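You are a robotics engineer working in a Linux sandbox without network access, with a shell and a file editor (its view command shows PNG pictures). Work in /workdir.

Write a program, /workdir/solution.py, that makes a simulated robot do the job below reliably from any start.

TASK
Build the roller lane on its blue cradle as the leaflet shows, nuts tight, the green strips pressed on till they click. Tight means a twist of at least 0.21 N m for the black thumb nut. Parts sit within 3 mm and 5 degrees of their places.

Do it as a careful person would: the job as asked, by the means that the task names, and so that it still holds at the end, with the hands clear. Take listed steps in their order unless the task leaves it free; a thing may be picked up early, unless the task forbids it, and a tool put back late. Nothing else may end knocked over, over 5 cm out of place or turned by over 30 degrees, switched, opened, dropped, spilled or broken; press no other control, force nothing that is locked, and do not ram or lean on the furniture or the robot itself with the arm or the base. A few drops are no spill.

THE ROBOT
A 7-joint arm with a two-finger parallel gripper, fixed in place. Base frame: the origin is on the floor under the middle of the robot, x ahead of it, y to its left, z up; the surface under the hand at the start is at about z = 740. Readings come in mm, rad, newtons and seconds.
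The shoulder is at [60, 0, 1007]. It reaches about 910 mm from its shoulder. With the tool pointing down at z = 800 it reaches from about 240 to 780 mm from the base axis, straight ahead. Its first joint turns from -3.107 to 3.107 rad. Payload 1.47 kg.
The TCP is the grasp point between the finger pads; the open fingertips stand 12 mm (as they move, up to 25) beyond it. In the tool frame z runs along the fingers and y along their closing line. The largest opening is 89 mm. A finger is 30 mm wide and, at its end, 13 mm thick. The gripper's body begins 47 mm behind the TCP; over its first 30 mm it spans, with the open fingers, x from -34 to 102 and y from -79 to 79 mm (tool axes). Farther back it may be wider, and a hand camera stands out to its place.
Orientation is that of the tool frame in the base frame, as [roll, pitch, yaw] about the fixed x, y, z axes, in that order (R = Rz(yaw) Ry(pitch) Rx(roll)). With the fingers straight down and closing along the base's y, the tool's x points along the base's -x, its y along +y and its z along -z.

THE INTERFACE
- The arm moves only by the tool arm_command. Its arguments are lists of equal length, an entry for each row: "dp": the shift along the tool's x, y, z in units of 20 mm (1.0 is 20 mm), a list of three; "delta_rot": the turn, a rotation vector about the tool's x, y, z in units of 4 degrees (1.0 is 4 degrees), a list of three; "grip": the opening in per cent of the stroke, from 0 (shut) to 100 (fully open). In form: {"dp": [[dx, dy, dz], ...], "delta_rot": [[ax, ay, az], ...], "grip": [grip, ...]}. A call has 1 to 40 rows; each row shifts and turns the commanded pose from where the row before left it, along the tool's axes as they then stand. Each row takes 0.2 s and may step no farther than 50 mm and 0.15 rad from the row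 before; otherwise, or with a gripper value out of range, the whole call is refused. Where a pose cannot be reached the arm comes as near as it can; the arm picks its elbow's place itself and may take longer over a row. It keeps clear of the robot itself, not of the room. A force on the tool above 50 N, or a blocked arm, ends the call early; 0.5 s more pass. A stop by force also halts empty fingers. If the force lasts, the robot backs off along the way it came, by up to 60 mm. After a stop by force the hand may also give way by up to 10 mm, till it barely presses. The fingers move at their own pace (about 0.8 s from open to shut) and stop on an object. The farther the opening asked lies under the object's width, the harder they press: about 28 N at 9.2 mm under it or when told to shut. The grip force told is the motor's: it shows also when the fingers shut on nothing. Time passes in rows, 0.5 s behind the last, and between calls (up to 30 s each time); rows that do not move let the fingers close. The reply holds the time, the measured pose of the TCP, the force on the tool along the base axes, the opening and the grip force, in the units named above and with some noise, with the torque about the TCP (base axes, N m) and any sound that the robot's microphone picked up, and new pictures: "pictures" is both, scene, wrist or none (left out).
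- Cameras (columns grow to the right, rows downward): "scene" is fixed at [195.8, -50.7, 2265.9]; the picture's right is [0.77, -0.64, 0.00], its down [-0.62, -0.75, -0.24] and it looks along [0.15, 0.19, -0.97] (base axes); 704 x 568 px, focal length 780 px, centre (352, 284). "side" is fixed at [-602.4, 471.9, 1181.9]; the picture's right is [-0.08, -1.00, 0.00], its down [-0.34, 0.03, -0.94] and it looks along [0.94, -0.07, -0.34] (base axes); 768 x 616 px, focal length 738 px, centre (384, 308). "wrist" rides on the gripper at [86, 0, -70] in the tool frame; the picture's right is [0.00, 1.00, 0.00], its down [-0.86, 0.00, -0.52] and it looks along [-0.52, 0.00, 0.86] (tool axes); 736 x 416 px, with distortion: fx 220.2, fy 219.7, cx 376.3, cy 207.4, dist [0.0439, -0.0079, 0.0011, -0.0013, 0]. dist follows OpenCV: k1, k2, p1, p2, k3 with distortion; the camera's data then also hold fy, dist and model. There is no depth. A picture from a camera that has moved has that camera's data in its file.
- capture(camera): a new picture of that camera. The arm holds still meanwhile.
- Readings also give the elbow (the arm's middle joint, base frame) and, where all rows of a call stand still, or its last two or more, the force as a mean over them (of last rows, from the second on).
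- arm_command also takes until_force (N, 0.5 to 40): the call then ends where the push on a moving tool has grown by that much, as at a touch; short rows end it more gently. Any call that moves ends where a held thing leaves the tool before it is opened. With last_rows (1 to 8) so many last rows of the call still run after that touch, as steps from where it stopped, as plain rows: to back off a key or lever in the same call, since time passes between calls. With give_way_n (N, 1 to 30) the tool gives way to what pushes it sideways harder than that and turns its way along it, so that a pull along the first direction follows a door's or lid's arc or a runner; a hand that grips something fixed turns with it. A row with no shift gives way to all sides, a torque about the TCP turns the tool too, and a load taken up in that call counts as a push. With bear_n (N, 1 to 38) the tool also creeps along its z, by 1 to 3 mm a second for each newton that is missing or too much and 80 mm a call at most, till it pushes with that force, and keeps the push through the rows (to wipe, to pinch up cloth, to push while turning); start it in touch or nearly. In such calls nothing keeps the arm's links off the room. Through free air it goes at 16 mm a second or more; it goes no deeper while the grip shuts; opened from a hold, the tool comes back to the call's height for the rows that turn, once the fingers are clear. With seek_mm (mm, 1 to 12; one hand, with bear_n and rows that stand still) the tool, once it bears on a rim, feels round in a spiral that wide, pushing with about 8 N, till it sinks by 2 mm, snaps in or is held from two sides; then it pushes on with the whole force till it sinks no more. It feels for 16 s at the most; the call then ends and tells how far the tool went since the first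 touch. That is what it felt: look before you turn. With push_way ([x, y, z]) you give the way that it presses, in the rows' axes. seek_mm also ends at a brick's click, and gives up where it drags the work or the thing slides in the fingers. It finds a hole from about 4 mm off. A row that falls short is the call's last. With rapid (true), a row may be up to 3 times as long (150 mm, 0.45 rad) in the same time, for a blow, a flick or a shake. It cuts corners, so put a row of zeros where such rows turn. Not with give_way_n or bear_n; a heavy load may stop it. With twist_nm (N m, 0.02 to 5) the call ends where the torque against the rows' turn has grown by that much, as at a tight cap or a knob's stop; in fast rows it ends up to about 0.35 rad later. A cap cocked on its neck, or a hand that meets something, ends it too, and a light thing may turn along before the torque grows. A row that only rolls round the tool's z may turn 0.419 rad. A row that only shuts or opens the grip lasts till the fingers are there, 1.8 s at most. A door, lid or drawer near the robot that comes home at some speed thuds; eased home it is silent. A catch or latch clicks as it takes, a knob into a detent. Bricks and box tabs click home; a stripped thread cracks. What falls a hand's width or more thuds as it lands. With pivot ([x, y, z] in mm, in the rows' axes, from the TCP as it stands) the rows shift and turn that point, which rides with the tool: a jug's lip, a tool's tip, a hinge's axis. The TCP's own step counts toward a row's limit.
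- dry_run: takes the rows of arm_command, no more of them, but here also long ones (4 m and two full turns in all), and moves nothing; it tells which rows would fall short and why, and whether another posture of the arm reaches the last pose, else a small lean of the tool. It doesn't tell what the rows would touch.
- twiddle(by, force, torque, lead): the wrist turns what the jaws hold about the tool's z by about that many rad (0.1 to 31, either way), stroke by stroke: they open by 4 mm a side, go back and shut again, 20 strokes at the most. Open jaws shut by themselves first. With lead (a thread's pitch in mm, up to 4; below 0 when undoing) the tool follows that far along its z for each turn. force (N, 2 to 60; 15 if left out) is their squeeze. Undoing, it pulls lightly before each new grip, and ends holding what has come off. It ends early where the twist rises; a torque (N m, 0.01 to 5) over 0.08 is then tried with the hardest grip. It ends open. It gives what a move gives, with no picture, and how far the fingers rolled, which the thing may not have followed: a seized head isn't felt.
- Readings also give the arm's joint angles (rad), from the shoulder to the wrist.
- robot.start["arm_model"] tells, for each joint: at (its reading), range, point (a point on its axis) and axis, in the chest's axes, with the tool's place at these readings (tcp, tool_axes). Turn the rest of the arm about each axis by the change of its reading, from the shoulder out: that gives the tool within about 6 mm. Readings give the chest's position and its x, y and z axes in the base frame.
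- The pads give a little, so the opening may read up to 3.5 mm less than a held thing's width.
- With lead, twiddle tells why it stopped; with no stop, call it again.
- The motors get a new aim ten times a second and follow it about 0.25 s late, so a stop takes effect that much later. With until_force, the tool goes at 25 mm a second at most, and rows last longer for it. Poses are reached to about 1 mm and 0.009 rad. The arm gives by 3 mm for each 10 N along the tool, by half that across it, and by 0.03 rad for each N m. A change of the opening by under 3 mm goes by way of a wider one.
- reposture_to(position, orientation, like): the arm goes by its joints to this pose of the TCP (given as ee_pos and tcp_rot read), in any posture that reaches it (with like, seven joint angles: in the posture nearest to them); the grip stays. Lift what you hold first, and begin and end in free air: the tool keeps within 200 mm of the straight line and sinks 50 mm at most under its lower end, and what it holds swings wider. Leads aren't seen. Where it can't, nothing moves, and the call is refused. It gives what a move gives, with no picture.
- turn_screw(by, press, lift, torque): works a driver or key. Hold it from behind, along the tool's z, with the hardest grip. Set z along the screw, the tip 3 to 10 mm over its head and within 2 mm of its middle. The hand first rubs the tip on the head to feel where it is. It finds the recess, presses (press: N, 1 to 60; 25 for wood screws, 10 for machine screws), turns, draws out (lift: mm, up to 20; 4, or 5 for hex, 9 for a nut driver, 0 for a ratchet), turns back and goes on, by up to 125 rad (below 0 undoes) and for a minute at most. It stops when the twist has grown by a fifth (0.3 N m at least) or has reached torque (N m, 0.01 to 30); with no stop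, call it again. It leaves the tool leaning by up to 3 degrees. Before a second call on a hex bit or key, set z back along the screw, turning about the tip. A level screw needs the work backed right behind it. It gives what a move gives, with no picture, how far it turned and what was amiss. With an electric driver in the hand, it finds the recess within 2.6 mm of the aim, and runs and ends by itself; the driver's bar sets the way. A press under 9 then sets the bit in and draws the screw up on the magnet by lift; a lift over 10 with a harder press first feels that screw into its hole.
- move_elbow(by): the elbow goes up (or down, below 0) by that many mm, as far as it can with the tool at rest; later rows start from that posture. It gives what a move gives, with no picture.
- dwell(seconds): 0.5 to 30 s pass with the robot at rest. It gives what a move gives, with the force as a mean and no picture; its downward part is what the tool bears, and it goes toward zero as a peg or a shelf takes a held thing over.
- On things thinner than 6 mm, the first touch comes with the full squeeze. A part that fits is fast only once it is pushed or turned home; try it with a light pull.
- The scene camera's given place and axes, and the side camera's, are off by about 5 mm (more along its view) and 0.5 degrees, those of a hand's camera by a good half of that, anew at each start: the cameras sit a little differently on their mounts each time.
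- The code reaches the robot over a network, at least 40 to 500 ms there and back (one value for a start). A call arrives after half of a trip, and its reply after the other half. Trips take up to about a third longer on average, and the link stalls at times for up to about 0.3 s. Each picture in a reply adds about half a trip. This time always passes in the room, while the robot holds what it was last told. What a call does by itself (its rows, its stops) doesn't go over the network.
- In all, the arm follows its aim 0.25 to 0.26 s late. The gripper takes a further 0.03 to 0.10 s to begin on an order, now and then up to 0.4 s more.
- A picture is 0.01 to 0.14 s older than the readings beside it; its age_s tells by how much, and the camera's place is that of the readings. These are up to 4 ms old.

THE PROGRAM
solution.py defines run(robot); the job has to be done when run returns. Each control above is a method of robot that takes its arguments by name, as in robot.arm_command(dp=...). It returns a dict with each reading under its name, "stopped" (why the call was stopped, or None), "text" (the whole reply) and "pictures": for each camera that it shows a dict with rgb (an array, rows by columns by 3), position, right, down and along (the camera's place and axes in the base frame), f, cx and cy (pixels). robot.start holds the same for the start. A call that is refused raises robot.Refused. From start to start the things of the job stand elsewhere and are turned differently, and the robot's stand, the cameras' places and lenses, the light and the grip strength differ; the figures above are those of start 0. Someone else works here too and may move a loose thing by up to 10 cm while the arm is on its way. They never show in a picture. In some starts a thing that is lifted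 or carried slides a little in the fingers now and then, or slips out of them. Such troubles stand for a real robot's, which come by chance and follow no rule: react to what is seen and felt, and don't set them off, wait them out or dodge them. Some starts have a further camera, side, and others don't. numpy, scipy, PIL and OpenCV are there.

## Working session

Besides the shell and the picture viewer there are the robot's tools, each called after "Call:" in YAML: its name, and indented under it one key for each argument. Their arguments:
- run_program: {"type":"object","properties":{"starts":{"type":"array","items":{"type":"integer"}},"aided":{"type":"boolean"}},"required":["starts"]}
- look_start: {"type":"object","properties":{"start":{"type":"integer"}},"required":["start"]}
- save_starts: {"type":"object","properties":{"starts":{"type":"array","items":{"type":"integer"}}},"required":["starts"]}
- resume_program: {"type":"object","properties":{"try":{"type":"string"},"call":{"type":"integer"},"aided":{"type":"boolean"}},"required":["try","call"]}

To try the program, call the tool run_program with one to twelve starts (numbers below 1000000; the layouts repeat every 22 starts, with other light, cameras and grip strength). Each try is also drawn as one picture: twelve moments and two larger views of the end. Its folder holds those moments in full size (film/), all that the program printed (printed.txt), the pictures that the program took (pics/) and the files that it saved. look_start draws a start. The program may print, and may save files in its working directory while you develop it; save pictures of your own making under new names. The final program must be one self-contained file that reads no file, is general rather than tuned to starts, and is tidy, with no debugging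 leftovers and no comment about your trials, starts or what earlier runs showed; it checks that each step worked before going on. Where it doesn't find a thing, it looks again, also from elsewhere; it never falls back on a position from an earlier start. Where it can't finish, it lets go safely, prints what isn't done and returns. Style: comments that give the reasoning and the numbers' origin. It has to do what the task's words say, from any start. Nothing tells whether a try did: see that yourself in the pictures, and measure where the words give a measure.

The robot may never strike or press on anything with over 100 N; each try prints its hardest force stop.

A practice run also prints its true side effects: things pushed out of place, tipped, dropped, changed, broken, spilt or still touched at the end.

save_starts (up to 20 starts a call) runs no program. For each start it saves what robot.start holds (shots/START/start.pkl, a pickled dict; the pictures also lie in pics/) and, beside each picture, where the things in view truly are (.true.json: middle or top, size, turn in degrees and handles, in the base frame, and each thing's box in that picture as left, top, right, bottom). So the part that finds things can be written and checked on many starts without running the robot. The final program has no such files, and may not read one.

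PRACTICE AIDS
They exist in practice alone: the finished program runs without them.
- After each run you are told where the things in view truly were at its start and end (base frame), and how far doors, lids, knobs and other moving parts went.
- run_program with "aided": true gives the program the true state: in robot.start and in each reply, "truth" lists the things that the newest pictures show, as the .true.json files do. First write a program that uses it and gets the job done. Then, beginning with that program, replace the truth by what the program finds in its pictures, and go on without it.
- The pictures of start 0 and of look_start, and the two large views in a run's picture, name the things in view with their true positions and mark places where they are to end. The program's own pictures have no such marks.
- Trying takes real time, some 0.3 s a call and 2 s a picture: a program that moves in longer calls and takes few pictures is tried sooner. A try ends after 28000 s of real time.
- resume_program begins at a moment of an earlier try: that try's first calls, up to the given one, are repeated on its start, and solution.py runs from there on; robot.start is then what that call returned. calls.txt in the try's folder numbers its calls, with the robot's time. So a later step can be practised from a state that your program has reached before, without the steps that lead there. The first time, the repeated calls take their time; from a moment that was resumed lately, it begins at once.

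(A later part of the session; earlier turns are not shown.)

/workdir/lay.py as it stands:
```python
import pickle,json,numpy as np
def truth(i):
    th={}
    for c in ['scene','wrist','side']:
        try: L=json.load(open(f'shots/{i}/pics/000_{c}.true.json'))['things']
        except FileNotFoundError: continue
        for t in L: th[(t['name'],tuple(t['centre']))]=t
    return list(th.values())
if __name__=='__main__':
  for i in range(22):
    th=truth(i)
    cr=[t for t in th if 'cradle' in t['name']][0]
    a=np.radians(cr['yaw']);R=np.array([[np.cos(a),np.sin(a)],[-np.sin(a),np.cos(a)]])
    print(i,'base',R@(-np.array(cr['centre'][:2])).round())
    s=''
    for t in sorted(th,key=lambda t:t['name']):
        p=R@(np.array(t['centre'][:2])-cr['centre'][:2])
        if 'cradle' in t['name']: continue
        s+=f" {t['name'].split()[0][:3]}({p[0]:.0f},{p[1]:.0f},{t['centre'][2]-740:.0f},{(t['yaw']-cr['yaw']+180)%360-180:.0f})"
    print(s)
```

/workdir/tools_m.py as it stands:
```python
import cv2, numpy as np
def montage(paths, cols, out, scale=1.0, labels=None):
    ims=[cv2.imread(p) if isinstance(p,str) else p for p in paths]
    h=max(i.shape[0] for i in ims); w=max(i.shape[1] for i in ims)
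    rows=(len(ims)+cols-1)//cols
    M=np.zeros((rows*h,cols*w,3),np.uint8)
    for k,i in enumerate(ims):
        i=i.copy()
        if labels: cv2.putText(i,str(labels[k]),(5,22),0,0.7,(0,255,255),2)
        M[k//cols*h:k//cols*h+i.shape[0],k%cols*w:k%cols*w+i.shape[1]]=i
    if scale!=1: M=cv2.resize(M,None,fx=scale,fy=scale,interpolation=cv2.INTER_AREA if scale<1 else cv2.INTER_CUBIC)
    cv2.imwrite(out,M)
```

View /workdir/tmp/a.png

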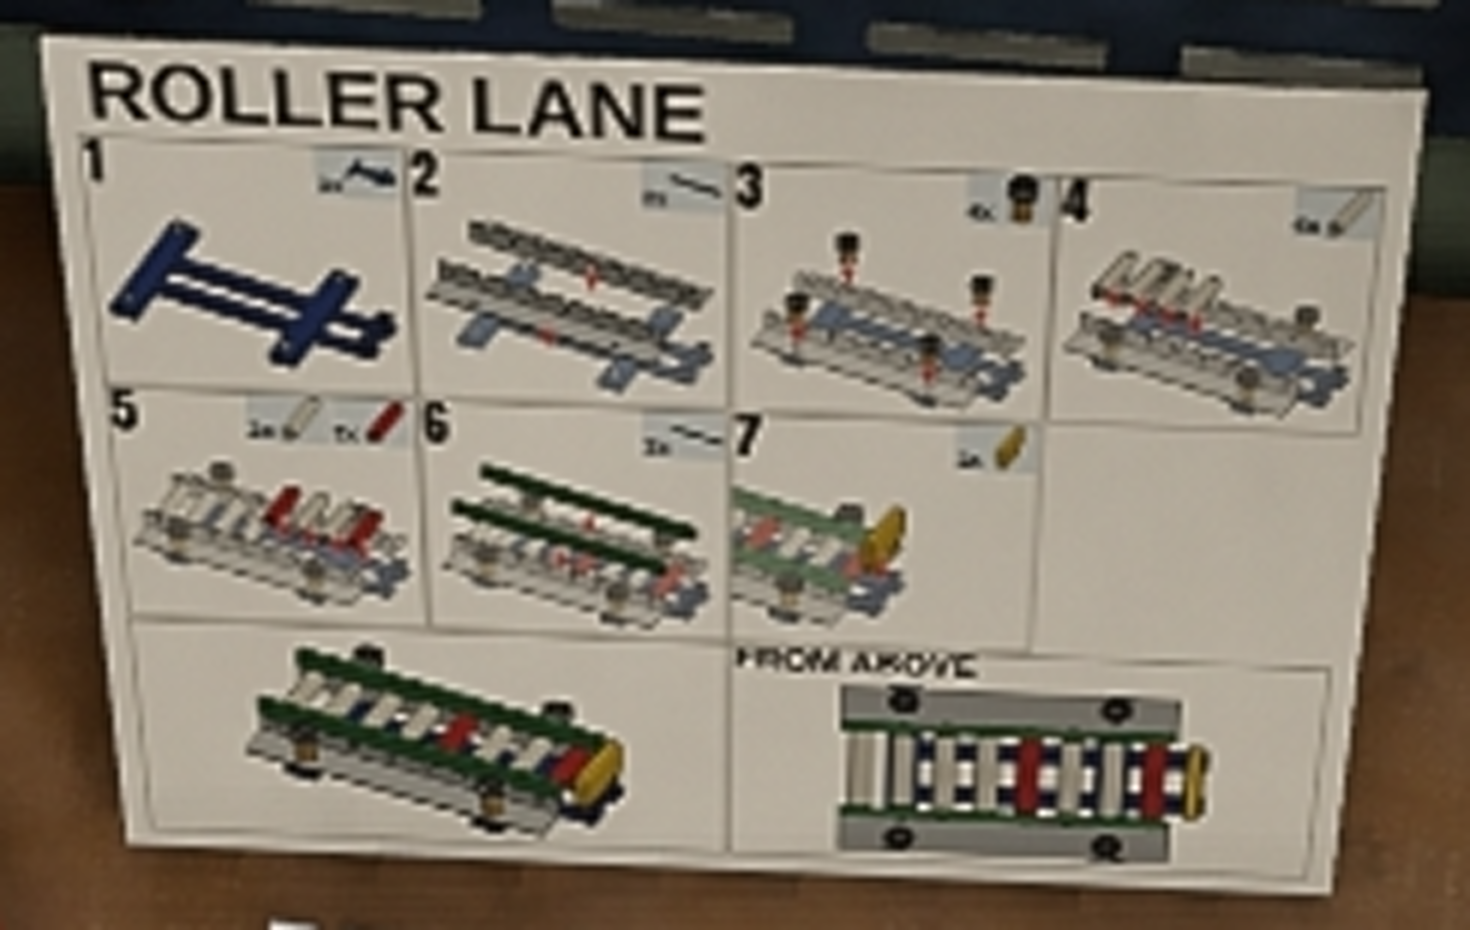

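```bash
cd /workdir && mkdir -p dev && cat > dev/base0.py <<'E'
import numpy as np, pickle, time
from scipy.spatial.transform import Rotation as Rot
def Rdown(yaw, lean=0.0):
    # yaw: heading the camera looks to (tool -x); lean: pitch about tool y
    c,s=np.cos(yaw),np.sin(yaw)
    R=np.array([[-c,-s,0],[-s,c,0],[0,0,-1.]])
    return R@Rot.from_rotvec([0,lean,0]).as_matrix()
class Arm:
    def __init__(s,robot):
        s.r=robot; s.last=robot.start; s.grip=100; s.log=[]
    @property
    def p(s): return np.array(s.last['ee_pos'],float)
    @property
    def R(s): return Rot.from_euler('xyz',s.last['tcp_rot']).as_matrix()
    def rows(s,p0,R0,p1,R1,step=40,turn=0.14):
        rv=Rot.from_matrix(R0.T@R1).as_rotvec()
        n=max(1,int(np.ceil(max(np.linalg.norm(p1-p0)/step,np.linalg.norm(rv)/turn))))
        dp=[];dr=[];R=R0
        for i in range(n):
            dp.append((R.T@(p1-p0)/n/20).tolist()); dr.append((np.degrees(rv)/n/4).tolist())
            R=R@Rot.from_rotvec(rv/n).as_matrix()
        return dp,dr
    def go(s,p,R=None,grip=None,step=40,**kw):
        if R is None: R=s.R
        if grip is not None: s.grip=grip
        p=np.array(p,float)
        dp,dr=s.rows(s.p,s.R,p,R,step)
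        s.last=s.r.arm_command(dp=dp,delta_rot=dr,grip=[s.grip]*len(dp),**kw)
        print('go',p.round(1),'err',(s.p-p).round(2),np.degrees(Rot.from_matrix(s.R@R.T).as_rotvec()).round(2),s.last['stopped'],np.round(s.last['joint angles'],2),s.last['t'])
        return s.last
    def snap(s,name,cam='wrist'):
        r=s.r.capture(camera=cam)
        pickle.dump(r,open(name+'.pkl','wb'))
        return r
E
cat dev/base0.py > solution.py; cat >> solution.py <<'E'
def run(robot):
    a=Arm(robot)
    T=robot.start['truth']
    print(len(T), type(T))
    cr=[t for t in T if 'cradle' in t['name']][0]
    print(cr)
    ya=np.radians(cr['yaw']); c,s=np.cos(ya),np.sin(ya)
    W=lambda x,y,z: np.array([cr['centre'][0]+c*x-s*y,cr['centre'][1]+s*x+c*y,740+z])
    f=ya+np.pi/2
    k=0
    def shot(x,y,z,yaw,lean=0):
        nonlocal k
        a.go(W(x,y,z),Rdown(f+np.radians(yaw),np.radians(lean)))
        r=a.snap(f'v{k}'); 
        if k==0: print(r['text'], r.keys(), r['truth'])
        k+=1
    shot(0,0,200,0)
    shot(0,50,120,0)
    shot(-130,60,70,0)
    shot(60,60,70,0)
    shot(140,50,70,0)
    shot(-37,190,70,0)
    shot(-37,190,150,0)
    shot(-37,260,200,0,-30)
    shot(60,260,200,0,-30)
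    shot(-130,260,200,0,-30)
    shot(100,100,200,0)
    shot(210,100,110,0)
    shot(210,60,110,-90)
    shot(400,100,70,-90)
    shot(400,-40,60,0)
    shot(200,-40,200,0)
    shot(-330,100,200,0)
    shot(-330,150,80,0)
    shot(-330,20,80,0)
    shot(-330,20,200,0)
    a.snap('scene','scene')
E
```

```text
(no output)
```

Call:
run_program:
  starts: [0]
  aided: true

```text
start 0: the program ran to its end; ended at 40 s after 41 calls; force stops 0; side effects: none; picture: runs/003_start0/film.png
truly, at the start (base frame, mm): blue lane cradle middle [387.0, 235.0, 757.0], turned -45.0 degrees; slotted rail middle [467.0, 368.0, 757.0], turned -45.0 degrees; slotted rail middle [524.0, 417.0, 757.0], turned 131.0 degrees; white roller middle [57.0, 564.0, 751.0], turned 73.0 degrees; white roller middle [70.0, 427.0, 751.0], turned 136.0 degrees; white roller middle [298.0, 518.0, 762.0], turned 45.0 degrees; white roller middle [233.0, 583.0, 762.0], turned 45.0 degrees; red brake roller middle [154.0, 692.0, 751.0], turned 0.0 degrees; white roller middle [249.0, 371.0, 751.0], turned -91.0 degrees; white roller middle [200.0, 616.0, 762.0], turned 45.0 degrees; red brake roller middle [360.0, 637.0, 751.0], turned 65.0 degrees; yellow end stop middle [584.0, 134.0, 782.0], turned -46.0 degrees; green guide strip middle [755.0, -68.0, 751.0], turned -125.0 degrees; green guide strip middle [762.0, 77.0, 751.0], turned 49.0 degrees; black thumb nut middle [627.0, 205.0, 762.0], turned 126.0 degrees; black thumb nut middle [497.0, 32.0, 762.0], turned 39.0 degrees
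truly, at the end (base frame, mm): blue lane cradle middle [387.0, 235.0, 757.0], turned -45.0 degrees; slotted rail middle [467.0, 368.0, 757.0], turned -45.0 degrees; slotted rail middle [524.0, 417.0, 757.0], turned 131.0 degrees; white roller middle [57.0, 564.0, 751.0], turned 73.0 degrees; white roller middle [70.0, 427.0, 751.0], turned 136.0 degrees; white roller middle [298.0, 518.0, 762.0], turned 45.0 degrees; white roller middle [233.0, 583.0, 762.0], turned 45.0 degrees; red brake roller middle [154.0, 692.0, 751.0], turned 0.0 degrees; white roller middle [249.0, 371.0, 751.0], turned -91.0 degrees; white roller middle [200.0, 616.0, 762.0], turned 45.0 degrees; red brake roller middle [360.0, 637.0, 751.0], turned 65.0 degrees; yellow end stop middle [584.0, 134.0, 782.0], turned -46.0 degrees; green guide strip middle [755.0, -68.0, 751.0], turned -125.0 degrees; green guide strip middle [762.0, 77.0, 751.0], turned 49.0 degrees; black thumb nut middle [627.0, 205.0, 762.0], turned 126.0 degrees; black thumb nut middle [497.0, 32.0, 762.0], turned 39.0 degrees
 126.0, 'tilt': 0, 'foot_top_z': [740.0, 784.0]}, {'name': 'black thumb nut', 'centre': [497.0, 32.0, 762.0], 'size': [30.0, 30.0, 44.0], 'yaw': 39.0, 'tilt': 0, 'foot_top_z': [740.0, 784.0]}]
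go [422.4 270.4 860. ] err [-0.16 -0.06 -1.  ] [ 0.19 -0.06 -0.28] None [ 2.5  -0.35 -1.82  2.25 -0.45  0.85 -2.95] 3.3
go [337.5 369.4 810. ] err [ 0.7  -0.25 -0.2 ] [-0.19  0.06 -0.39] None [ 2.91 -0.59 -1.94  2.21 -0.76  0.86 -2.46] 4.8
go [471.9 235.  810. ] err [0.95 2.1  0.5 ] [0.15 0.15 0.41] None [ 2.52 -0.68 -1.92  2.15 -0.83  0.92 -2.84] 6.6
go [521.4 171.4 810. ] err [-0.25 -0.26  0.3 ] [ 0.15 -0.02 -0.1 ] None [ 2.38 -0.76 -1.91  2.08 -0.9   0.98 -2.96] 7.9
go [495.2 395.5 810. ] err [ 2.11 -0.51 -1.5 ] [-0.27 -0.27 -0.1 ] None [ 3.03 -1.02 -1.97  1.64 -1.01  1.2  -2.62] 10.6
go [495.2 395.5 890. ] err [-0.49  0.59 -1.7 ] [-0.22  0.35 -0.1 ] None [ 3.   -0.94 -1.86  1.58 -0.91  1.34 -2.66] 12.7
go [544.7 445.  940. ] err [-1.88 -1.01  2.1 ] [ 0.15 -0.04  0.06] None [ 2.84 -0.85 -1.82  1.79 -1.21  0.79 -2.48] 14.2
go [613.3 376.4 940. ] err [-1.37  0.58 -0.9 ] [ 0.26 -0.01  0.11] None [ 2.7  -0.93 -1.81  1.73 -1.18  0.79 -2.69] 15.5
go [478.9 510.8 940. ] err [ 1.08  0.23 -1.9 ] [-0.53 -0.08 -0.06] None [ 3.04 -0.84 -1.85  1.75 -1.27  0.85 -2.3 ] 17.4
go [528.4 235.  940. ] err [ 0.58 -0.7   0.3 ] [ 0.27  0.02 -0.1 ] None [ 2.45 -0.83 -1.62  1.81 -0.84  1.37 -2.9 ] 20.1
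go [606.2 157.2 850. ] err [ 0.5   0.98 -2.4 ] [ 0.31 -0.02  0.18] None [ 2.47 -0.98 -1.85  1.71 -0.99  1.26 -3.06] 21.7
go [577.9 128.9 850. ] err [ 0.08 -0.63  1.4 ] [-0.43 -0.3  -0.13] None [ 2.39 -0.73 -1.96  1.9  -0.78  1.08 -1.6 ] 24.8
go [740.6  22.9 810. ] err [ 0.15  2.53 -0.3 ] [-0.23  0.06 -0.01] None [ 2.7  -1.14 -2.19  1.07 -0.88  1.3  -1.96] 27.3
go [641.6 -76.1 800. ] err [19.64 18.63  2.5 ] [  0.43  -0.04 -17.46] None [ 2.15 -1.51 -1.52  1.54 -1.51  1.62 -3.06] 30.0
go [500.1  65.3 940. ] err [-1.04 -0.89  2.  ] [-0.1   0.15 -0.22] None [ 2.   -1.36 -1.19  2.06 -1.2   1.8  -2.92] 32.3
go [224.4 539.1 940. ] err [ 50.73 -79.56  -1.7 ] [-0.11  0.06  0.01] None [ 3.06 -0.84 -1.56  1.88 -0.86  1.38 -2.2 ] 36.3
go [259.7 574.4 820. ] err [  15.78 -113.51  117.1 ] [-0.1   0.06 -0.1 ] None [ 3.06 -0.79 -1.6   1.88 -0.82  1.34 -2.23] 38.0
go [167.8 482.5 820. ] err [106.5  -21.09 115.8 ] [ 0.23 -0.1  -0.28] None [ 3.06 -0.76 -1.61  1.89 -0.8   1.31 -2.24] 38.9
go [167.8 482.5 940. ] err [103.1  -20.19  -2.8 ] [ 0.27 -0.14 -0.28] None [ 3.06 -0.76 -1.61  1.89 -0.79  1.31 -2.23] 39.9
```

```bash
cd /workdir && ls -R runs/003_start0 | head -100; head -40 runs/003_start0/printed.txt | cut -c1-600; cat runs/003_start0/calls.txt | head
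```

```text
runs/003_start0:
calls.txt
film
film.png
pics
printed.txt
scene.pkl
solution.py
v0.pkl
v1.pkl
v10.pkl
v11.pkl
v12.pkl
v13.pkl
v14.pkl
v15.pkl
v16.pkl
v17.pkl
v18.pkl
v19.pkl
v2.pkl
v3.pkl
v4.pkl
v5.pkl
v6.pkl
v7.pkl
v8.pkl
v9.pkl

runs/003_start0/film:
00_0s.png
01_7s.png
02_7s.png
03_13s.png
04_20s.png
05_27s.png
06_27s.png
07_32s.png
08_38s.png
09_40s.png
10_40s.png
11_40s.png

runs/003_start0/pics:
000_scene.json
000_scene.png
000_side.json
000_side.png
000_wrist.json
000_wrist.png
002_wrist.json
002_wrist.png
004_wrist.json
004_wrist.png
006_wrist.json
006_wrist.png
009_wrist.json
009_wrist.png
011_wrist.json
011_wrist.png
013_wrist.json
013_wrist.png
016_wrist.json
016_wrist.png
018_wrist.json
018_wrist.png
020_wrist.json
020_wrist.png
022_wrist.json
022_wrist.png
025_wrist.json
025_wrist.png
027_wrist.json
027_wrist.png
029_wrist.json
029_wrist.png
032_wrist.json
032_wrist.png
034_wrist.json
034_wrist.png
036_wrist.json
036_wrist.png
039_wrist.json
039_wrist.png
042_wrist.json
042_wrist.png
044_wrist.json
044_wrist.png
046_wrist.json
046_wrist.png
047_scene.json
047_scene.png
16 <class 'list'>
{'name': 'blue lane cradle', 'centre': [387.0, 235.0, 757.0], 'size': [306.0, 192.0, 35.0], 'yaw': -45.0, 'tilt': 0, 'foot_top_z': [740.0, 775.0]}
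go [387. 235. 940.] err [-0.3 -1.   1.3] [-0.06 -0.06  0.41] None [ 1.6  -0.33 -0.92  2.32 -0.3   1.05 -3.06] 1.8
taken dict_keys(['stopped', 'text', 'taken', 'truth', 'pictures']) [{'name': 'blue lane cradle', 'centre': [387.0, 235.0, 757.0], 'size': [306.0, 192.0, 35.0], 'yaw': -45.0, 'tilt': 0, 'foot_top_z': [740.0, 775.0]}, {'name': 'slotted rail', 'centre': [467.0, 368.0, 757.0], 'size': [320.0, 46.0, 34.0], 'yaw': -45.0, 'tilt': 0, 'foot_top_z': [740.0, 774.0]}, {'name': 'slotted rail', 'centre': [524.0, 417.0, 757.0], 'size': [320.0, 46.0, 34.0], 'yaw': 131.0, 'tilt': 0, 'foot_top_z': [740.0, 774.0]}, {'name': 'white roller', 'centre': [57.0, 564.0, 751.0], 'size': [112.0, 22.0, 22.0], 'yaw': 73.0,
go [422.4 270.4 860. ] err [-0.16 -0.06 -1.  ] [ 0.19 -0.06 -0.28] None [ 2.5  -0.35 -1.82  2.25 -0.45  0.85 -2.95] 3.3
go [337.5 369.4 810. ] err [ 0.7  -0.25 -0.2 ] [-0.19  0.06 -0.39] None [ 2.91 -0.59 -1.94  2.21 -0.76  0.86 -2.46] 4.8
go [471.9 235.  810. ] err [0.95 2.1  0.5 ] [0.15 0.15 0.41] None [ 2.52 -0.68 -1.92  2.15 -0.83  0.92 -2.84] 6.6
go [521.4 171.4 810. ] err [-0.25 -0.26  0.3 ] [ 0.15 -0.02 -0.1 ] None [ 2.38 -0.76 -1.91  2.08 -0.9   0.98 -2.96] 7.9
go [495.2 395.5 810. ] err [ 2.11 -0.51 -1.5 ] [-0.27 -0.27 -0.1 ] None [ 3.03 -1.02 -1.97  1.64 -1.01  1.2  -2.62] 10.6
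go [495.2 395.5 890. ] err [-0.49  0.59 -1.7 ] [-0.22  0.35 -0.1 ] None [ 3.   -0.94 -1.86  1.58 -0.91  1.34 -2.66] 12.7
go [544.7 445.  940. ] err [-1.88 -1.01  2.1 ] [ 0.15 -0.04  0.06] None [ 2.84 -0.85 -1.82  1.79 -1.21  0.79 -2.48] 14.2
go [613.3 376.4 940. ] err [-1.37  0.58 -0.9 ] [ 0.26 -0.01  0.11] None [ 2.7  -0.93 -1.81  1.73 -1.18  0.79 -2.69] 15.5
go [478.9 510.8 940. ] err [ 1.08  0.23 -1.9 ] [-0.53 -0.08 -0.06] None [ 3.04 -0.84 -1.85  1.75 -1.27  0.85 -2.3 ] 17.4
go [528.4 235.  940. ] err [ 0.58 -0.7   0.3 ] [ 0.27  0.02 -0.1 ] None [ 2.45 -0.83 -1.62  1.81 -0.84  1.37 -2.9 ] 20.1
go [606.2 157.2 850. ] err [ 0.5   0.98 -2.4 ] [ 0.31 -0.02  0.18] None [ 2.47 -0.98 -1.85  1.71 -0.99  1.26 -3.06] 21.7
go [577.9 128.9 850. ] err [ 0.08 -0.63  1.4 ] [-0.43 -0.3  -0.13] None [ 2.39 -0.73 -1.96  1.9  -0.78  1.08 -1.6 ] 24.8
go [740.6  22.9 810. ] err [ 0.15  2.53 -0.3 ] [-0.23  0.06 -0.01] None [ 2.7  -1.14 -2.19  1.07 -0.88  1.3  -1.96] 27.3
go [641.6 -76.1 800. ] err [19.64 18.63  2.5 ] [  0.43  -0.04 -17.46] None [ 2.15 -1.51 -1.52  1.54 -1.51  1.62 -3.06] 30.0
go [500.1  65.3 940. ] err [-1.04 -0.89  2.  ] [-0.1   0.15 -0.22] None [ 2.   -1.36 -1.19  2.06 -1.2   1.8  -2.92] 32.3
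go [224.4 539.1 940. ] err [ 50.73 -79.56  -1.7 ] [-0.11  0.06  0.01] None [ 3.06 -0.84 -1.56  1.88 -0.86  1.38 -2.2 ] 36.3
go [259.7 574.4 820. ] err [  15.78 -113.51  117.1 ] [-0.1   0.06 -0.1 ] None [ 3.06 -0.79 -1.6   1.88 -0.82  1.34 -2.23] 38.0
go [167.8 482.5 820. ] err [106.5  -21.09 115.8 ] [ 0.23 -0.1  -0.28] None [ 3.06 -0.76 -1.61  1.89 -0.8   1.31 -2.24] 38.9
go [167.8 482.5 940. ] err [103.1  -20.19  -2.8 ] [ 0.27 -0.14 -0.28] None [ 3.06 -0.76 -1.61  1.89 -0.79  1.31 -2.23] 39.9
1 1.8 s arm_command
2 1.9 s capture
3 3.3 s arm_command
4 3.4 s capture
5 4.8 s arm_command
6 4.9 s capture
7 6.6 s arm_command
8 6.7 s capture
9 7.9 s arm_command
10 8.0 s capture
```

```bash
cd /workdir && python3 -c "
from tools_m import *
import pickle
L=lambda k: pickle.load(open(f'runs/003_start0/v{k}.pkl','rb'))['pictures']['wrist']['rgb'][...,::-1]
montage([L(k) for k in [2,3,4,5]],2,'tmp/a.png',1.4,[2,3,4,5])
montage([L(k) for k in [7,8,9,6]],2,'tmp/b.png',1.4,[7,8,9,6])
montage([L(k) for k in [11,12,13,14]],2,'tmp/c.png',1.4,[11,12,13,14])
"
```

```text
(no output)
```

View /workdir/tmp/a.png

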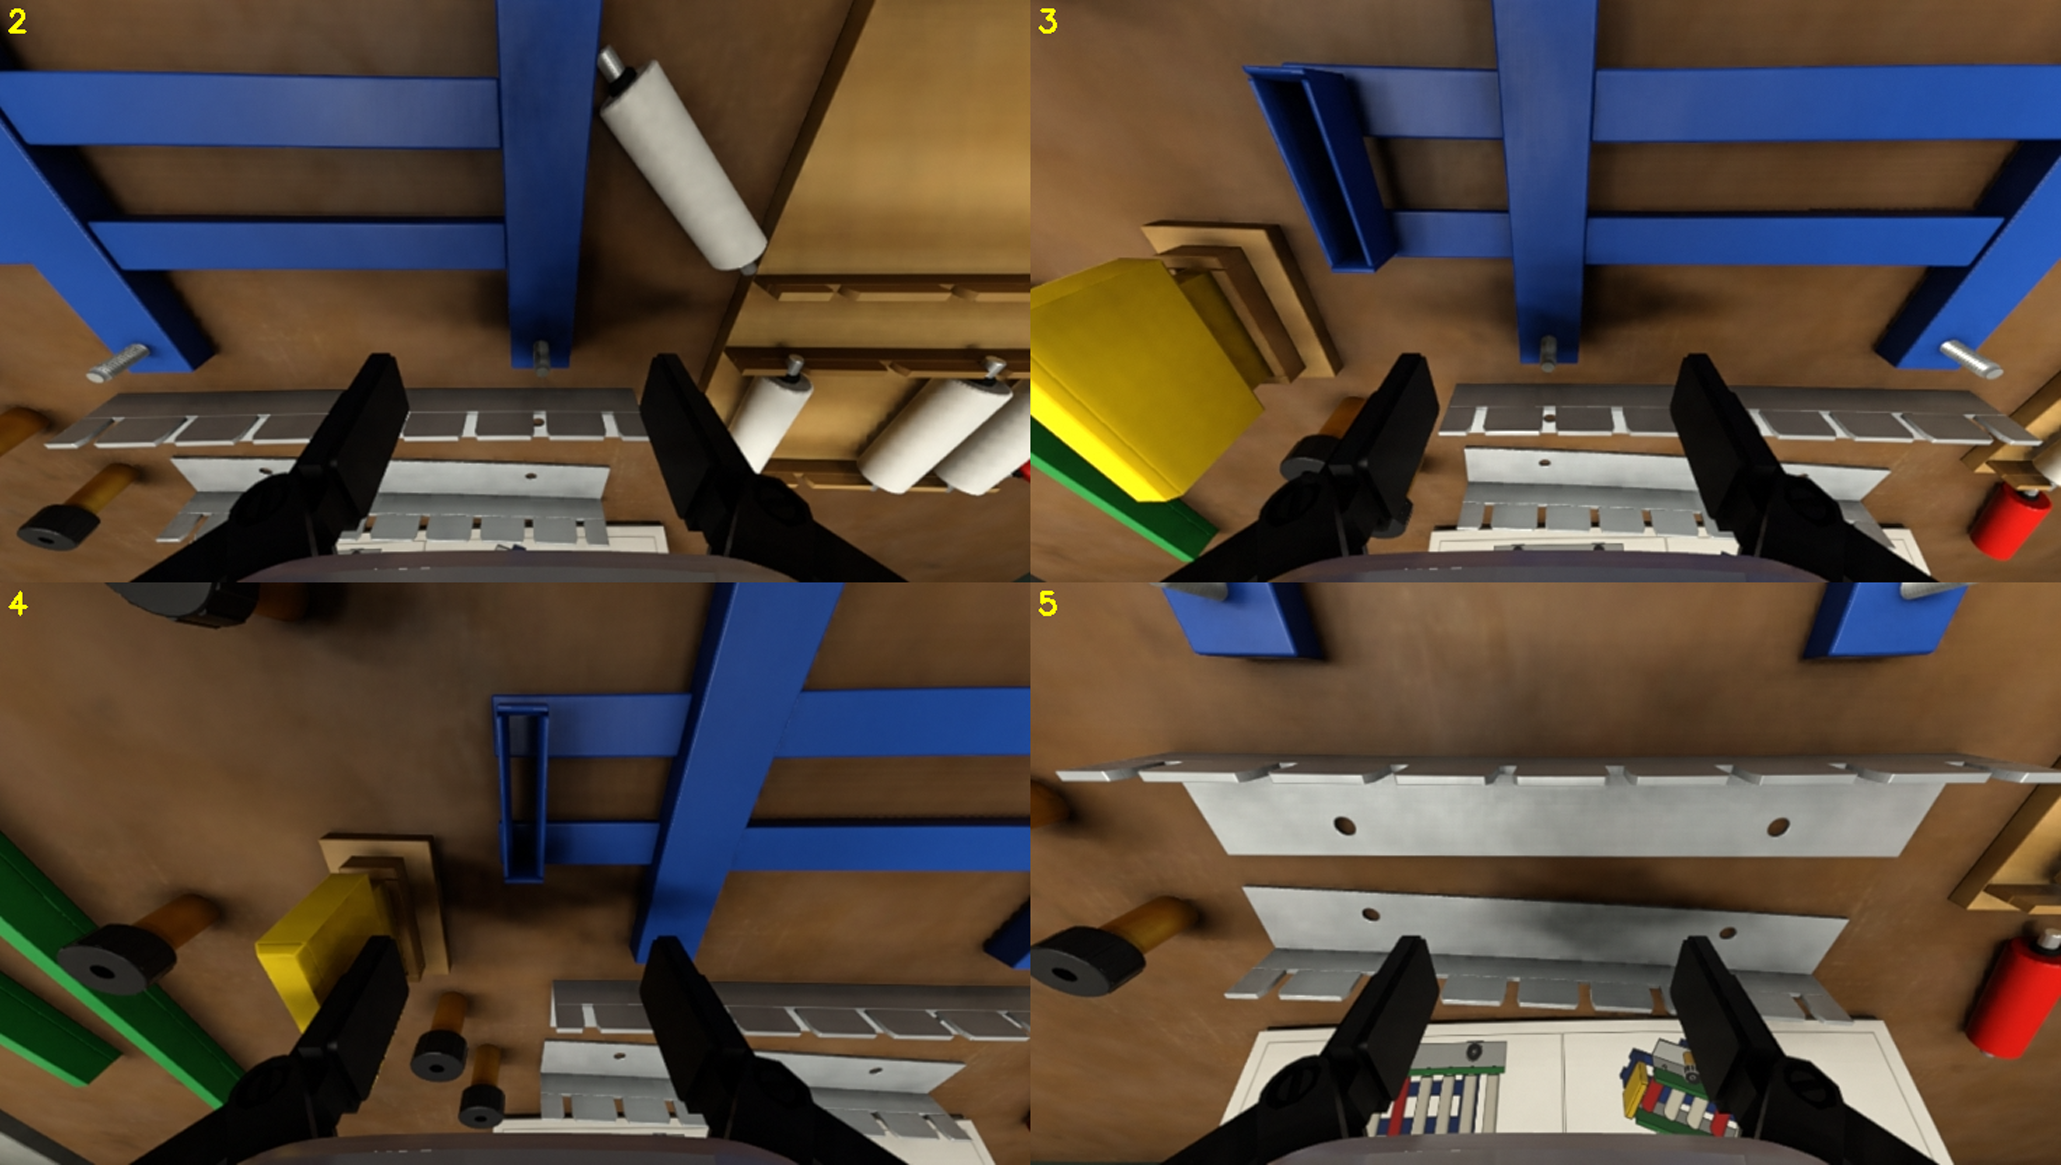

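View /workdir/tmp/b.png

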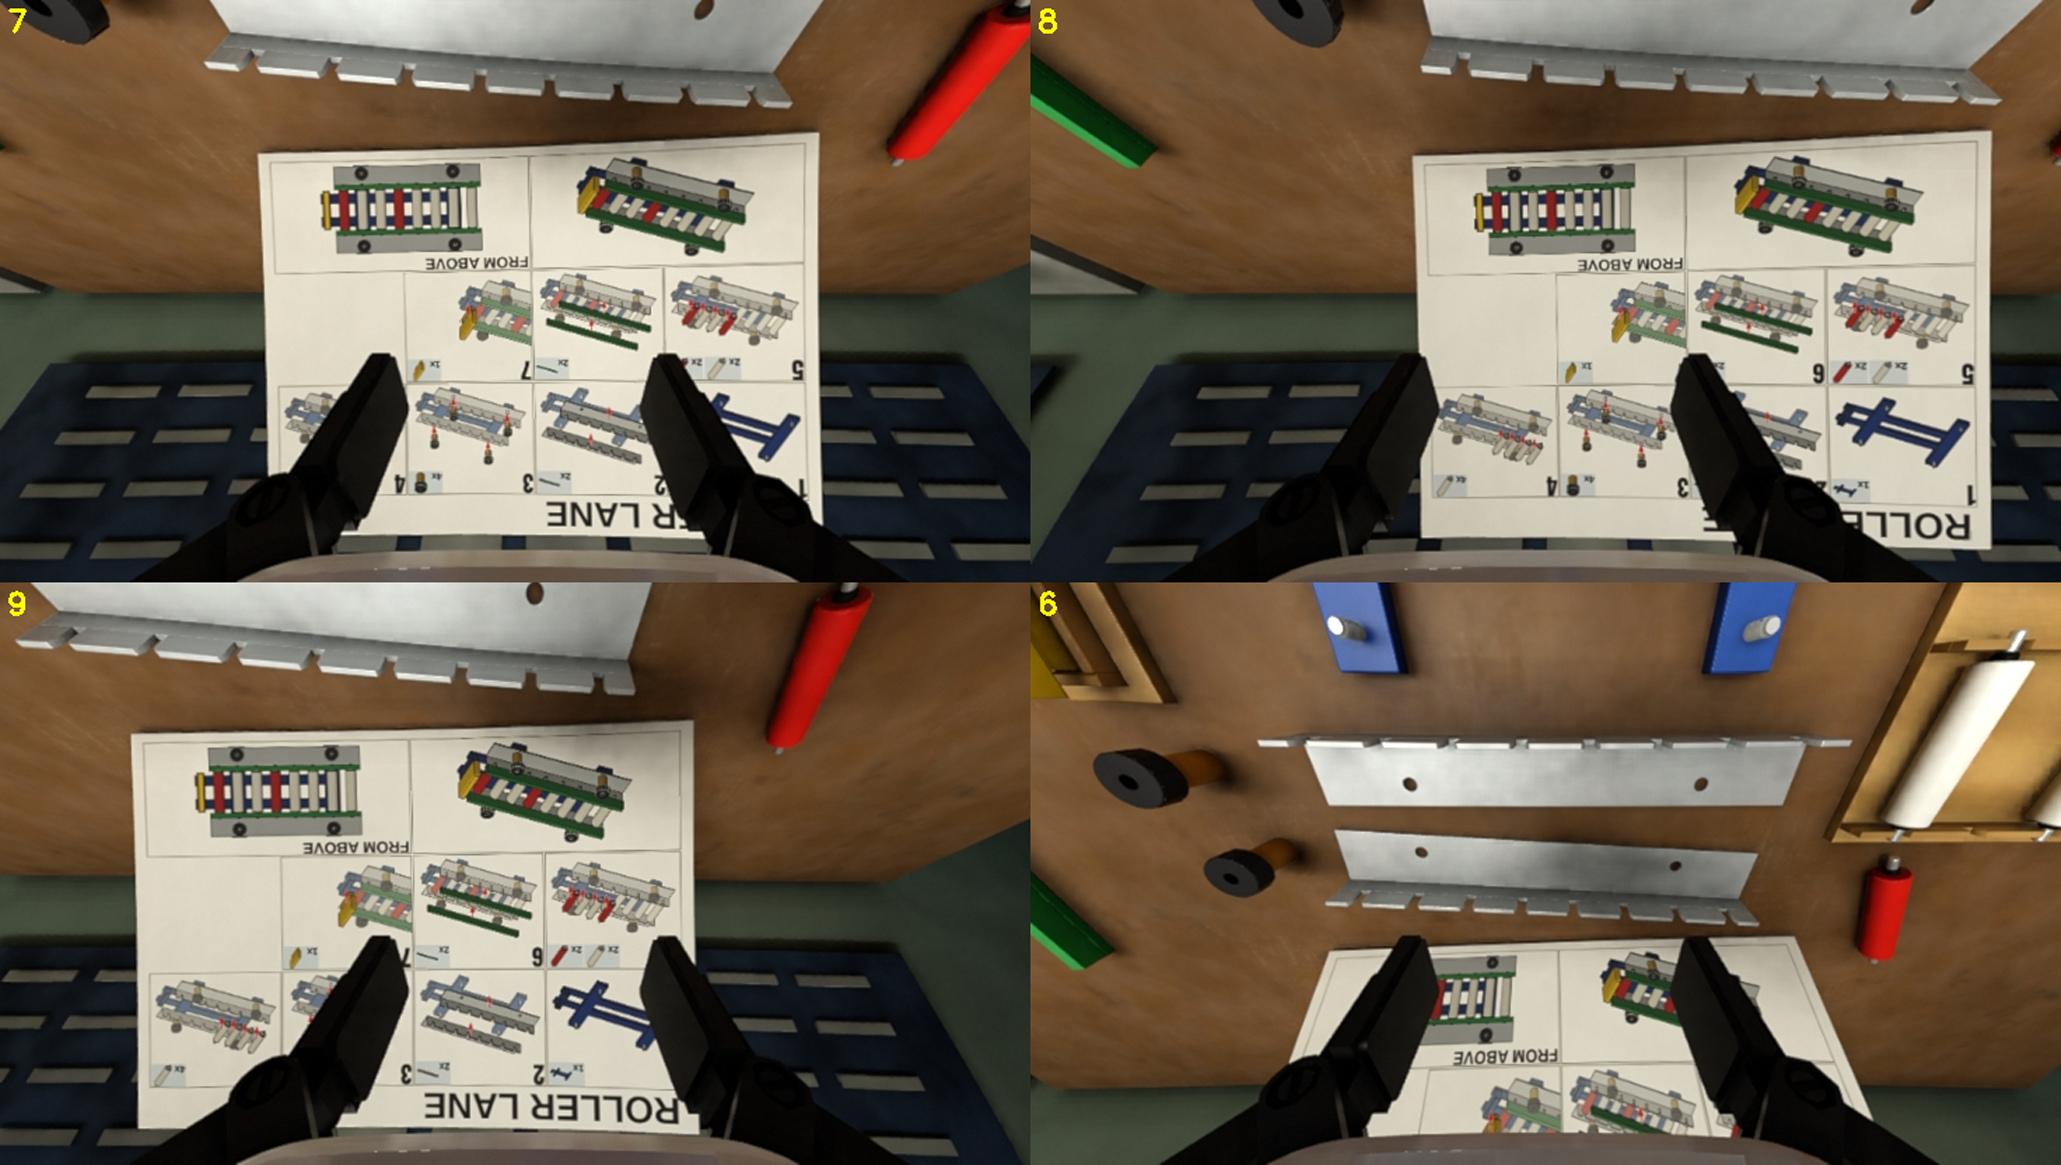

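View /workdir/tmp/c.png

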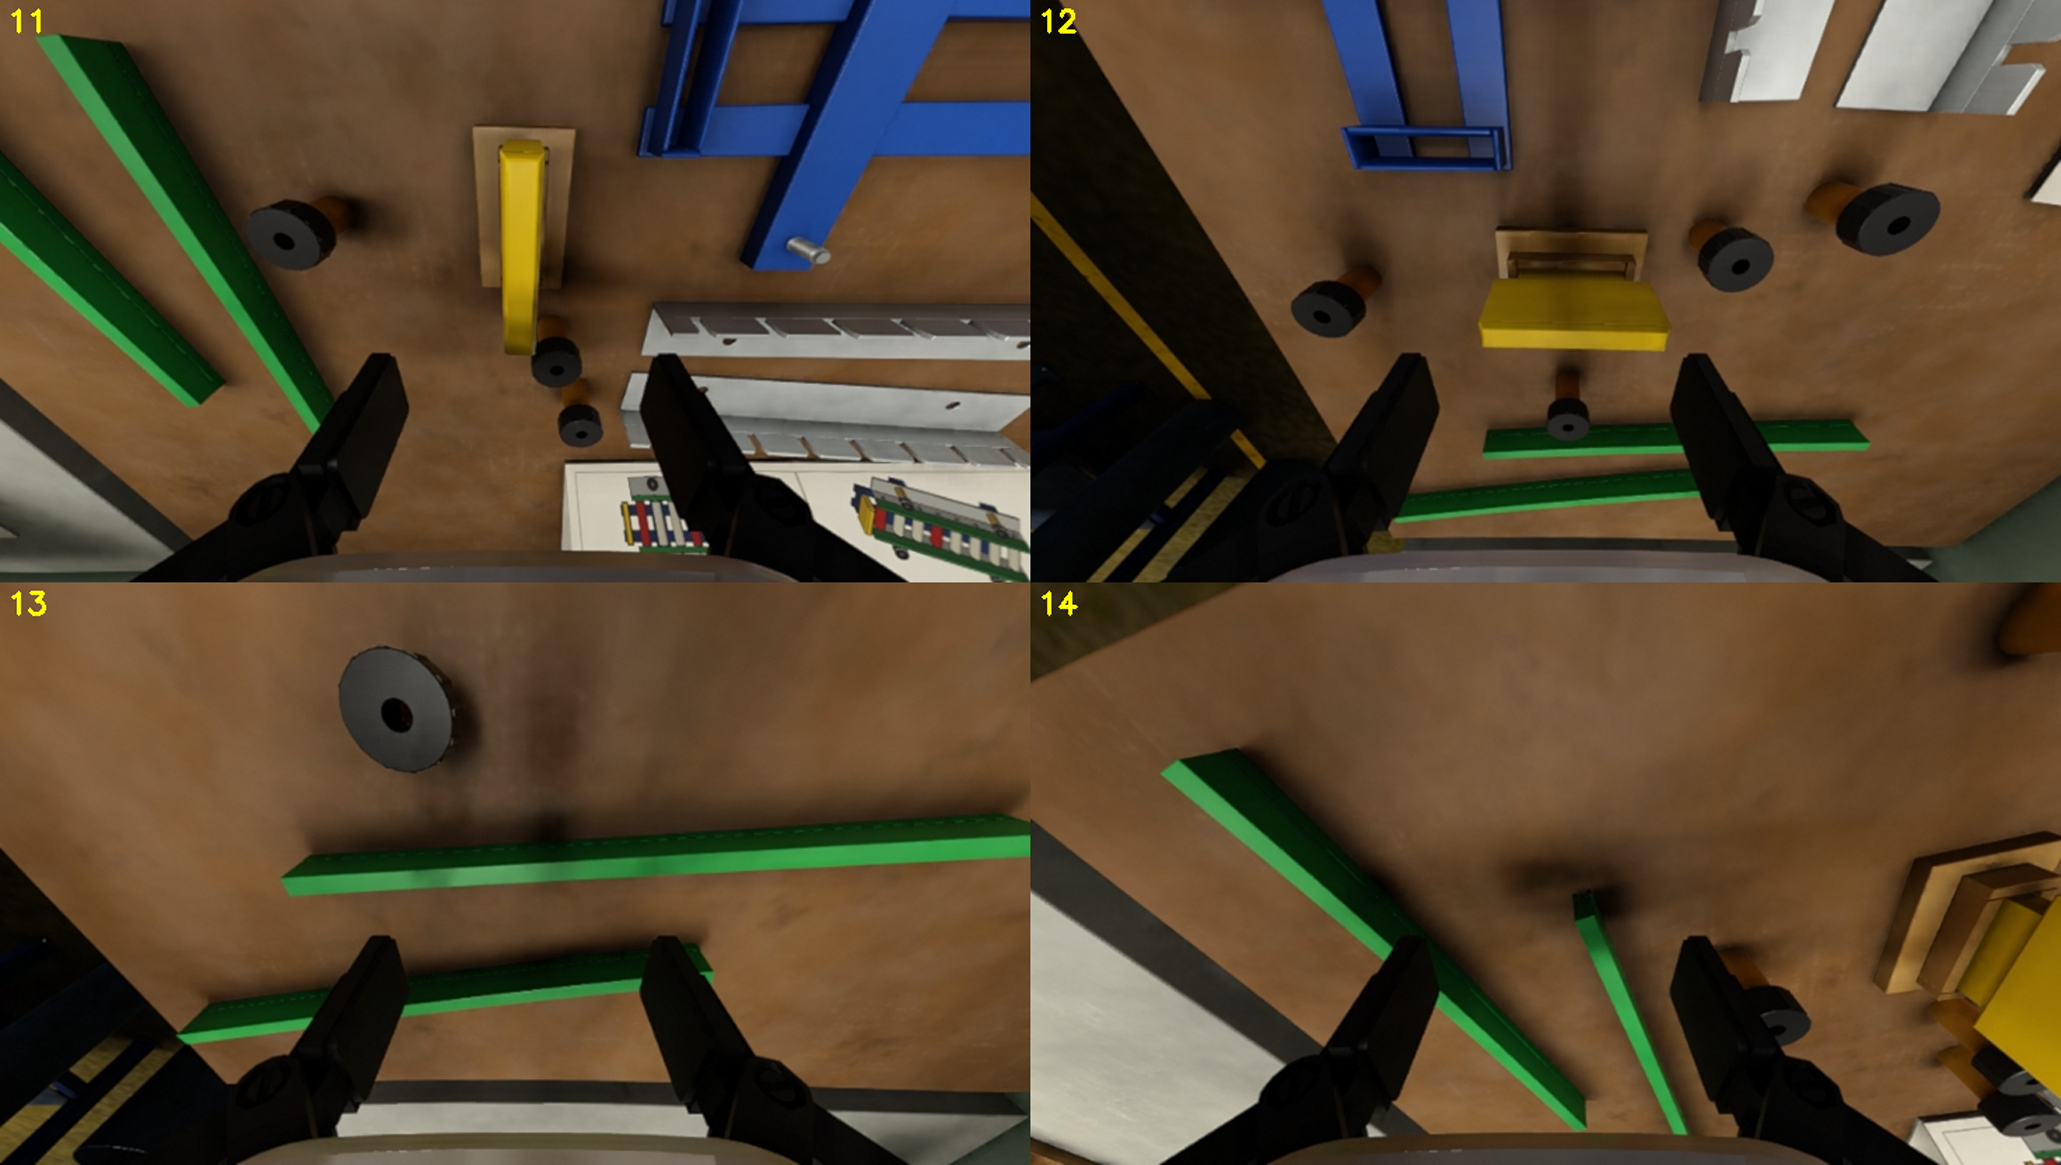

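```bash
cd /workdir && cat > dev/kin0.py <<'E'
class Kin:
    def __init__(s,start):
        m=start['arm_model']
        s.q0=np.array(m['at']); s.lim=np.array(m['range'])
        s.pt=np.array(m['point'])+np.array(start['chest position'])
        s.ax=np.array(m['axis']); s.ax/=np.linalg.norm(s.ax,axis=1)[:,None]
        s.tcp=np.array(m['tcp'])+np.array(start['chest position'])
        s.R0=Rot.from_matrix(np.array(m['tool_axes']).T).as_matrix()
    def fk(s,q):
        R=np.eye(3);t=np.zeros(3);P=[];A=[]
        for i in range(7):
            P.append(R@s.pt[i]+t);A.append(R@s.ax[i])
            Ri=Rot.from_rotvec(s.ax[i]*(q[i]-s.q0[i])).as_matrix()
            t=t+R@(s.pt[i]-Ri@s.pt[i]);R=R@Ri
        return R@s.tcp+t,R@s.R0,np.array(P),np.array(A)
    def ik(s,p,R):
        az=np.arctan2(p[1]-s.pt[0][1],p[0]-s.pt[0][0])
        hd=np.arctan2(-R[1,0],-R[0,0])
        q=np.array([az,0.2,0,1.2,0,1.0,(az-hd)%(2*np.pi)-np.pi])
        free=[0,1,3,4,5,6]
        for it in range(60):
            pp,RR,P,A=s.fk(q)
            e=np.r_[p-pp,300*Rot.from_matrix(R@RR.T).as_rotvec()]
            if np.linalg.norm(e)<0.05: break
            J=np.vstack([np.cross(A,pp-P).T,300*A.T])[:,free]
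            d=np.linalg.solve(J.T@J+100*np.eye(6),J.T@e)
            q[free]+=d/max(1,np.abs(d).max()/0.4)
        return q,np.linalg.norm(e)
E
python3 - <<'E'
exec(open('dev/base0.py').read());exec(open('dev/kin0.py').read())
from lay import truth
s=pickle.load(open('shots/0/start.pkl','rb'))
K=Kin(s)
print(K.fk(np.zeros(7)))
for r in [180,250,400,600,700,720,730]:
  for z in [765,850,950,1050]:
    q,e=K.ik(np.array([60+r,0,z]),Rdown(np.pi)); print(r,z,q.round(2),round(e,1))
for i in range(22):
    th=truth(i)
    d=[(round(np.hypot(t['centre'][0]-60,t['centre'][1])),t['name'][:3]) for t in th]
    d.sort(); print(i,d[:2],d[-4:])
E
```

```text
(array([-4.06568867e+01,  1.45030847e-01,  1.88927081e+03]), array([[-9.99999967e-01, -1.88548523e-04,  1.72319249e-04],
       [ 1.88564518e-04, -9.99999978e-01,  9.28085203e-05],
       [ 1.72301746e-04,  9.28410105e-05,  9.99999981e-01]]), array([[ 6.01000000e+01,  1.00000000e-01,  1.00690000e+03],
       [ 6.01000000e+01,  1.00000000e-01,  1.00690000e+03],
       [ 6.01490214e+01,  1.34995928e-01,  1.29989208e+03],
       [ 1.12609857e+02,  1.23974057e-01,  1.29986797e+03],
       [ 3.50993542e+01,  1.22122137e-01,  1.64245212e+03],
       [ 3.50993542e+01,  1.22122137e-01,  1.64245212e+03],
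       [-4.07677201e+01,  1.31162664e-01,  1.73947082e+03]]), array([[ 0.00000000e+00,  0.00000000e+00,  1.00000000e+00],
       [ 6.57976652e-05,  9.99999998e-01,  0.00000000e+00],
       [ 8.81651841e-05,  9.91433131e-06,  9.99999996e-01],
       [ 1.24891042e-04,  9.99999992e-01, -2.85033682e-07],
       [ 1.36896411e-04,  6.14442286e-05,  9.99999989e-01],
       [ 2.08983013e-04,  9.99999976e-01, -6.00528419e-05],
       [ 1.72319247e-04,  9.27985203e-05,  9.99999981e-01]]))
180 765 [-0.   -0.62  0.    3.26 -0.    0.5  -0.  ] 0.0
180 850 [-0.   -1.08  0.    3.15 -0.    1.08 -0.  ] 0.0
180 950 [-0.   -1.15  0.    2.88 -0.    1.41 -0.  ] 0.0
180 1050 [-0.   -1.07  0.    2.56  0.    1.65 -0.  ] 0.0
250 765 [-0.   -0.25  0.    3.02 -0.    0.37 -0.  ] 0.0
250 850 [-0.   -0.62  0.    2.95 -0.    0.81 -0.  ] 0.0
250 950 [-0.   -0.8   0.    2.74 -0.    1.2  -0.  ] 0.0
250 1050 [-0.   -0.8   0.    2.46  0.    1.49 -0.  ] 0.0
400 765 [-0.    0.18  0.    2.51 -0.    0.45 -0.  ] 0.0
400 850 [-0.   -0.05  0.    2.46 -0.    0.72 -0.  ] 0.0
400 950 [-0.   -0.21  0.    2.32 -0.    1.04 -0.  ] 0.0
400 1050 [-0.   -0.27  0.    2.08  0.    1.33 -0.  ] 0.0
600 765 [-0.    0.69  0.    1.67  0.    0.78 -0.  ] 0.0
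600 850 [-0.    0.55  0.    1.63  0.    0.96 -0.  ] 0.0
600 950 [-0.    0.46  0.    1.48  0.    1.21 -0.  ] 0.0
600 1050 [-0.    0.46  0.    1.19  0.    1.49 -0.  ] 0.0
700 765 [-0.    1.08  0.    0.96  0.    1.1  -0.  ] 0.0
700 850 [-0.    0.99  0.    0.88  0.    1.27 -0.  ] 0.0
700 950 [-0.    1.08  0.    0.43  0.    1.62 -0.  ] 2.7
700 1050 [-0.    0.87  0.    0.56  0.    1.7  -0.  ] 40.2
720 765 [-0.    1.25  0.    0.64  0.    1.24 -0.  ] 0.0
720 850 [-0.    1.25  0.    0.4   0.    1.48 -0.  ] 1.1
720 950 [-0.    1.26  0.    0.12  0.    1.75 -0.  ] 22.0
720 1050 [-0.    0.91  0.    0.5   0.    1.7  -0.  ] 58.1
730 765 [-0.    1.44  0.    0.31  0.    1.39 -0.  ] 4.9
730 850 [-0.    1.22  0.    0.47  0.    1.45 -0.  ] 14.8
730 950 [-0.    0.91  0.    0.77  0.    1.42 -0.  ] 28.0
730 1050 [-0.    0.93  0.    0.48  0.    1.7  -0.  ] 66.4
0 [(403, 'blu'), (416, 'whi')] [(698, 'gre'), (698, 'red'), (704, 'red'), (706, 'gre')]
1 [(380, 'blu'), (402, 'bla')] [(637, 'gre'), (641, 'whi'), (712, 'whi'), (716, 'red')]
2 [(449, 'blu'), (484, 'whi')] [(699, 'whi'), (716, 'slo'), (790, 'red'), (803, 'whi')]
3 [(403, 'blu'), (437, 'whi')] [(673, 'bla'), (675, 'gre'), (698, 'bla'), (702, 'whi')]
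4 [(291, 'bla'), (376, 'bla')] [(718, 'whi'), (799, 'whi'), (803, 'red'), (852, 'red')]
5 [(253, 'red'), (300, 'blu')] [(573, 'gre'), (606, 'gre'), (617, 'yel'), (696, 'bla')]
6 [(396, 'whi'), (448, 'blu')] [(678, 'bla'), (704, 'bla'), (711, 'slo'), (780, 'whi')]
7 [(375, 'bla'), (382, 'blu')] [(642, 'whi'), (649, 'bla'), (689, 'whi'), (753, 'whi')]
8 [(323, 'whi'), (340, 'whi')] [(616, 'whi'), (634, 'gre'), (645, 'yel'), (670, 'gre')]
9 [(438, 'bla'), (449, 'blu')] [(722, 'bla'), (767, 'whi'), (772, 'whi'), (802, 'whi')]
10 [(283, 'blu'), (302, 'bla')] [(571, 'gre'), (578, 'gre'), (598, 'whi'), (678, 'whi')]
11 [(403, 'blu'), (404, 'whi')] [(672, 'yel'), (696, 'red'), (697, 'whi'), (729, 'gre')]
12 [(452, 'blu'), (470, 'whi')] [(712, 'whi'), (715, 'yel'), (717, 'gre'), (760, 'whi')]
13 [(305, 'whi'), (335, 'blu')] [(570, 'slo'), (580, 'whi'), (588, 'gre'), (624, 'red')]
14 [(382, 'blu'), (421, 'bla')] [(651, 'whi'), (658, 'whi'), (727, 'whi'), (729, 'red')]
15 [(325, 'bla'), (347, 'blu')] [(648, 'whi'), (721, 'whi'), (742, 'whi'), (762, 'whi')]
16 [(325, 'red'), (414, 'blu')] [(672, 'bla'), (679, 'bla'), (689, 'yel'), (706, 'whi')]
17 [(381, 'whi'), (398, 'blu')] [(645, 'whi'), (688, 'gre'), (697, 'whi'), (747, 'bla')]
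18 [(380, 'blu'), (411, 'whi')] [(641, 'slo'), (671, 'gre'), (677, 'whi'), (716, 'whi')]
19 [(438, 'bla'), (477, 'whi')] [(735, 'slo'), (749, 'gre'), (751, 'whi'), (778, 'whi')]
20 [(357, 'whi'), (366, 'whi')] [(657, 'slo'), (695, 'whi'), (706, 'whi'), (712, 'bla')]
21 [(330, 'blu'), (333, 'whi')] [(602, 'gre'), (611, 'whi'), (618, 'whi'), (670, 'whi')]
```

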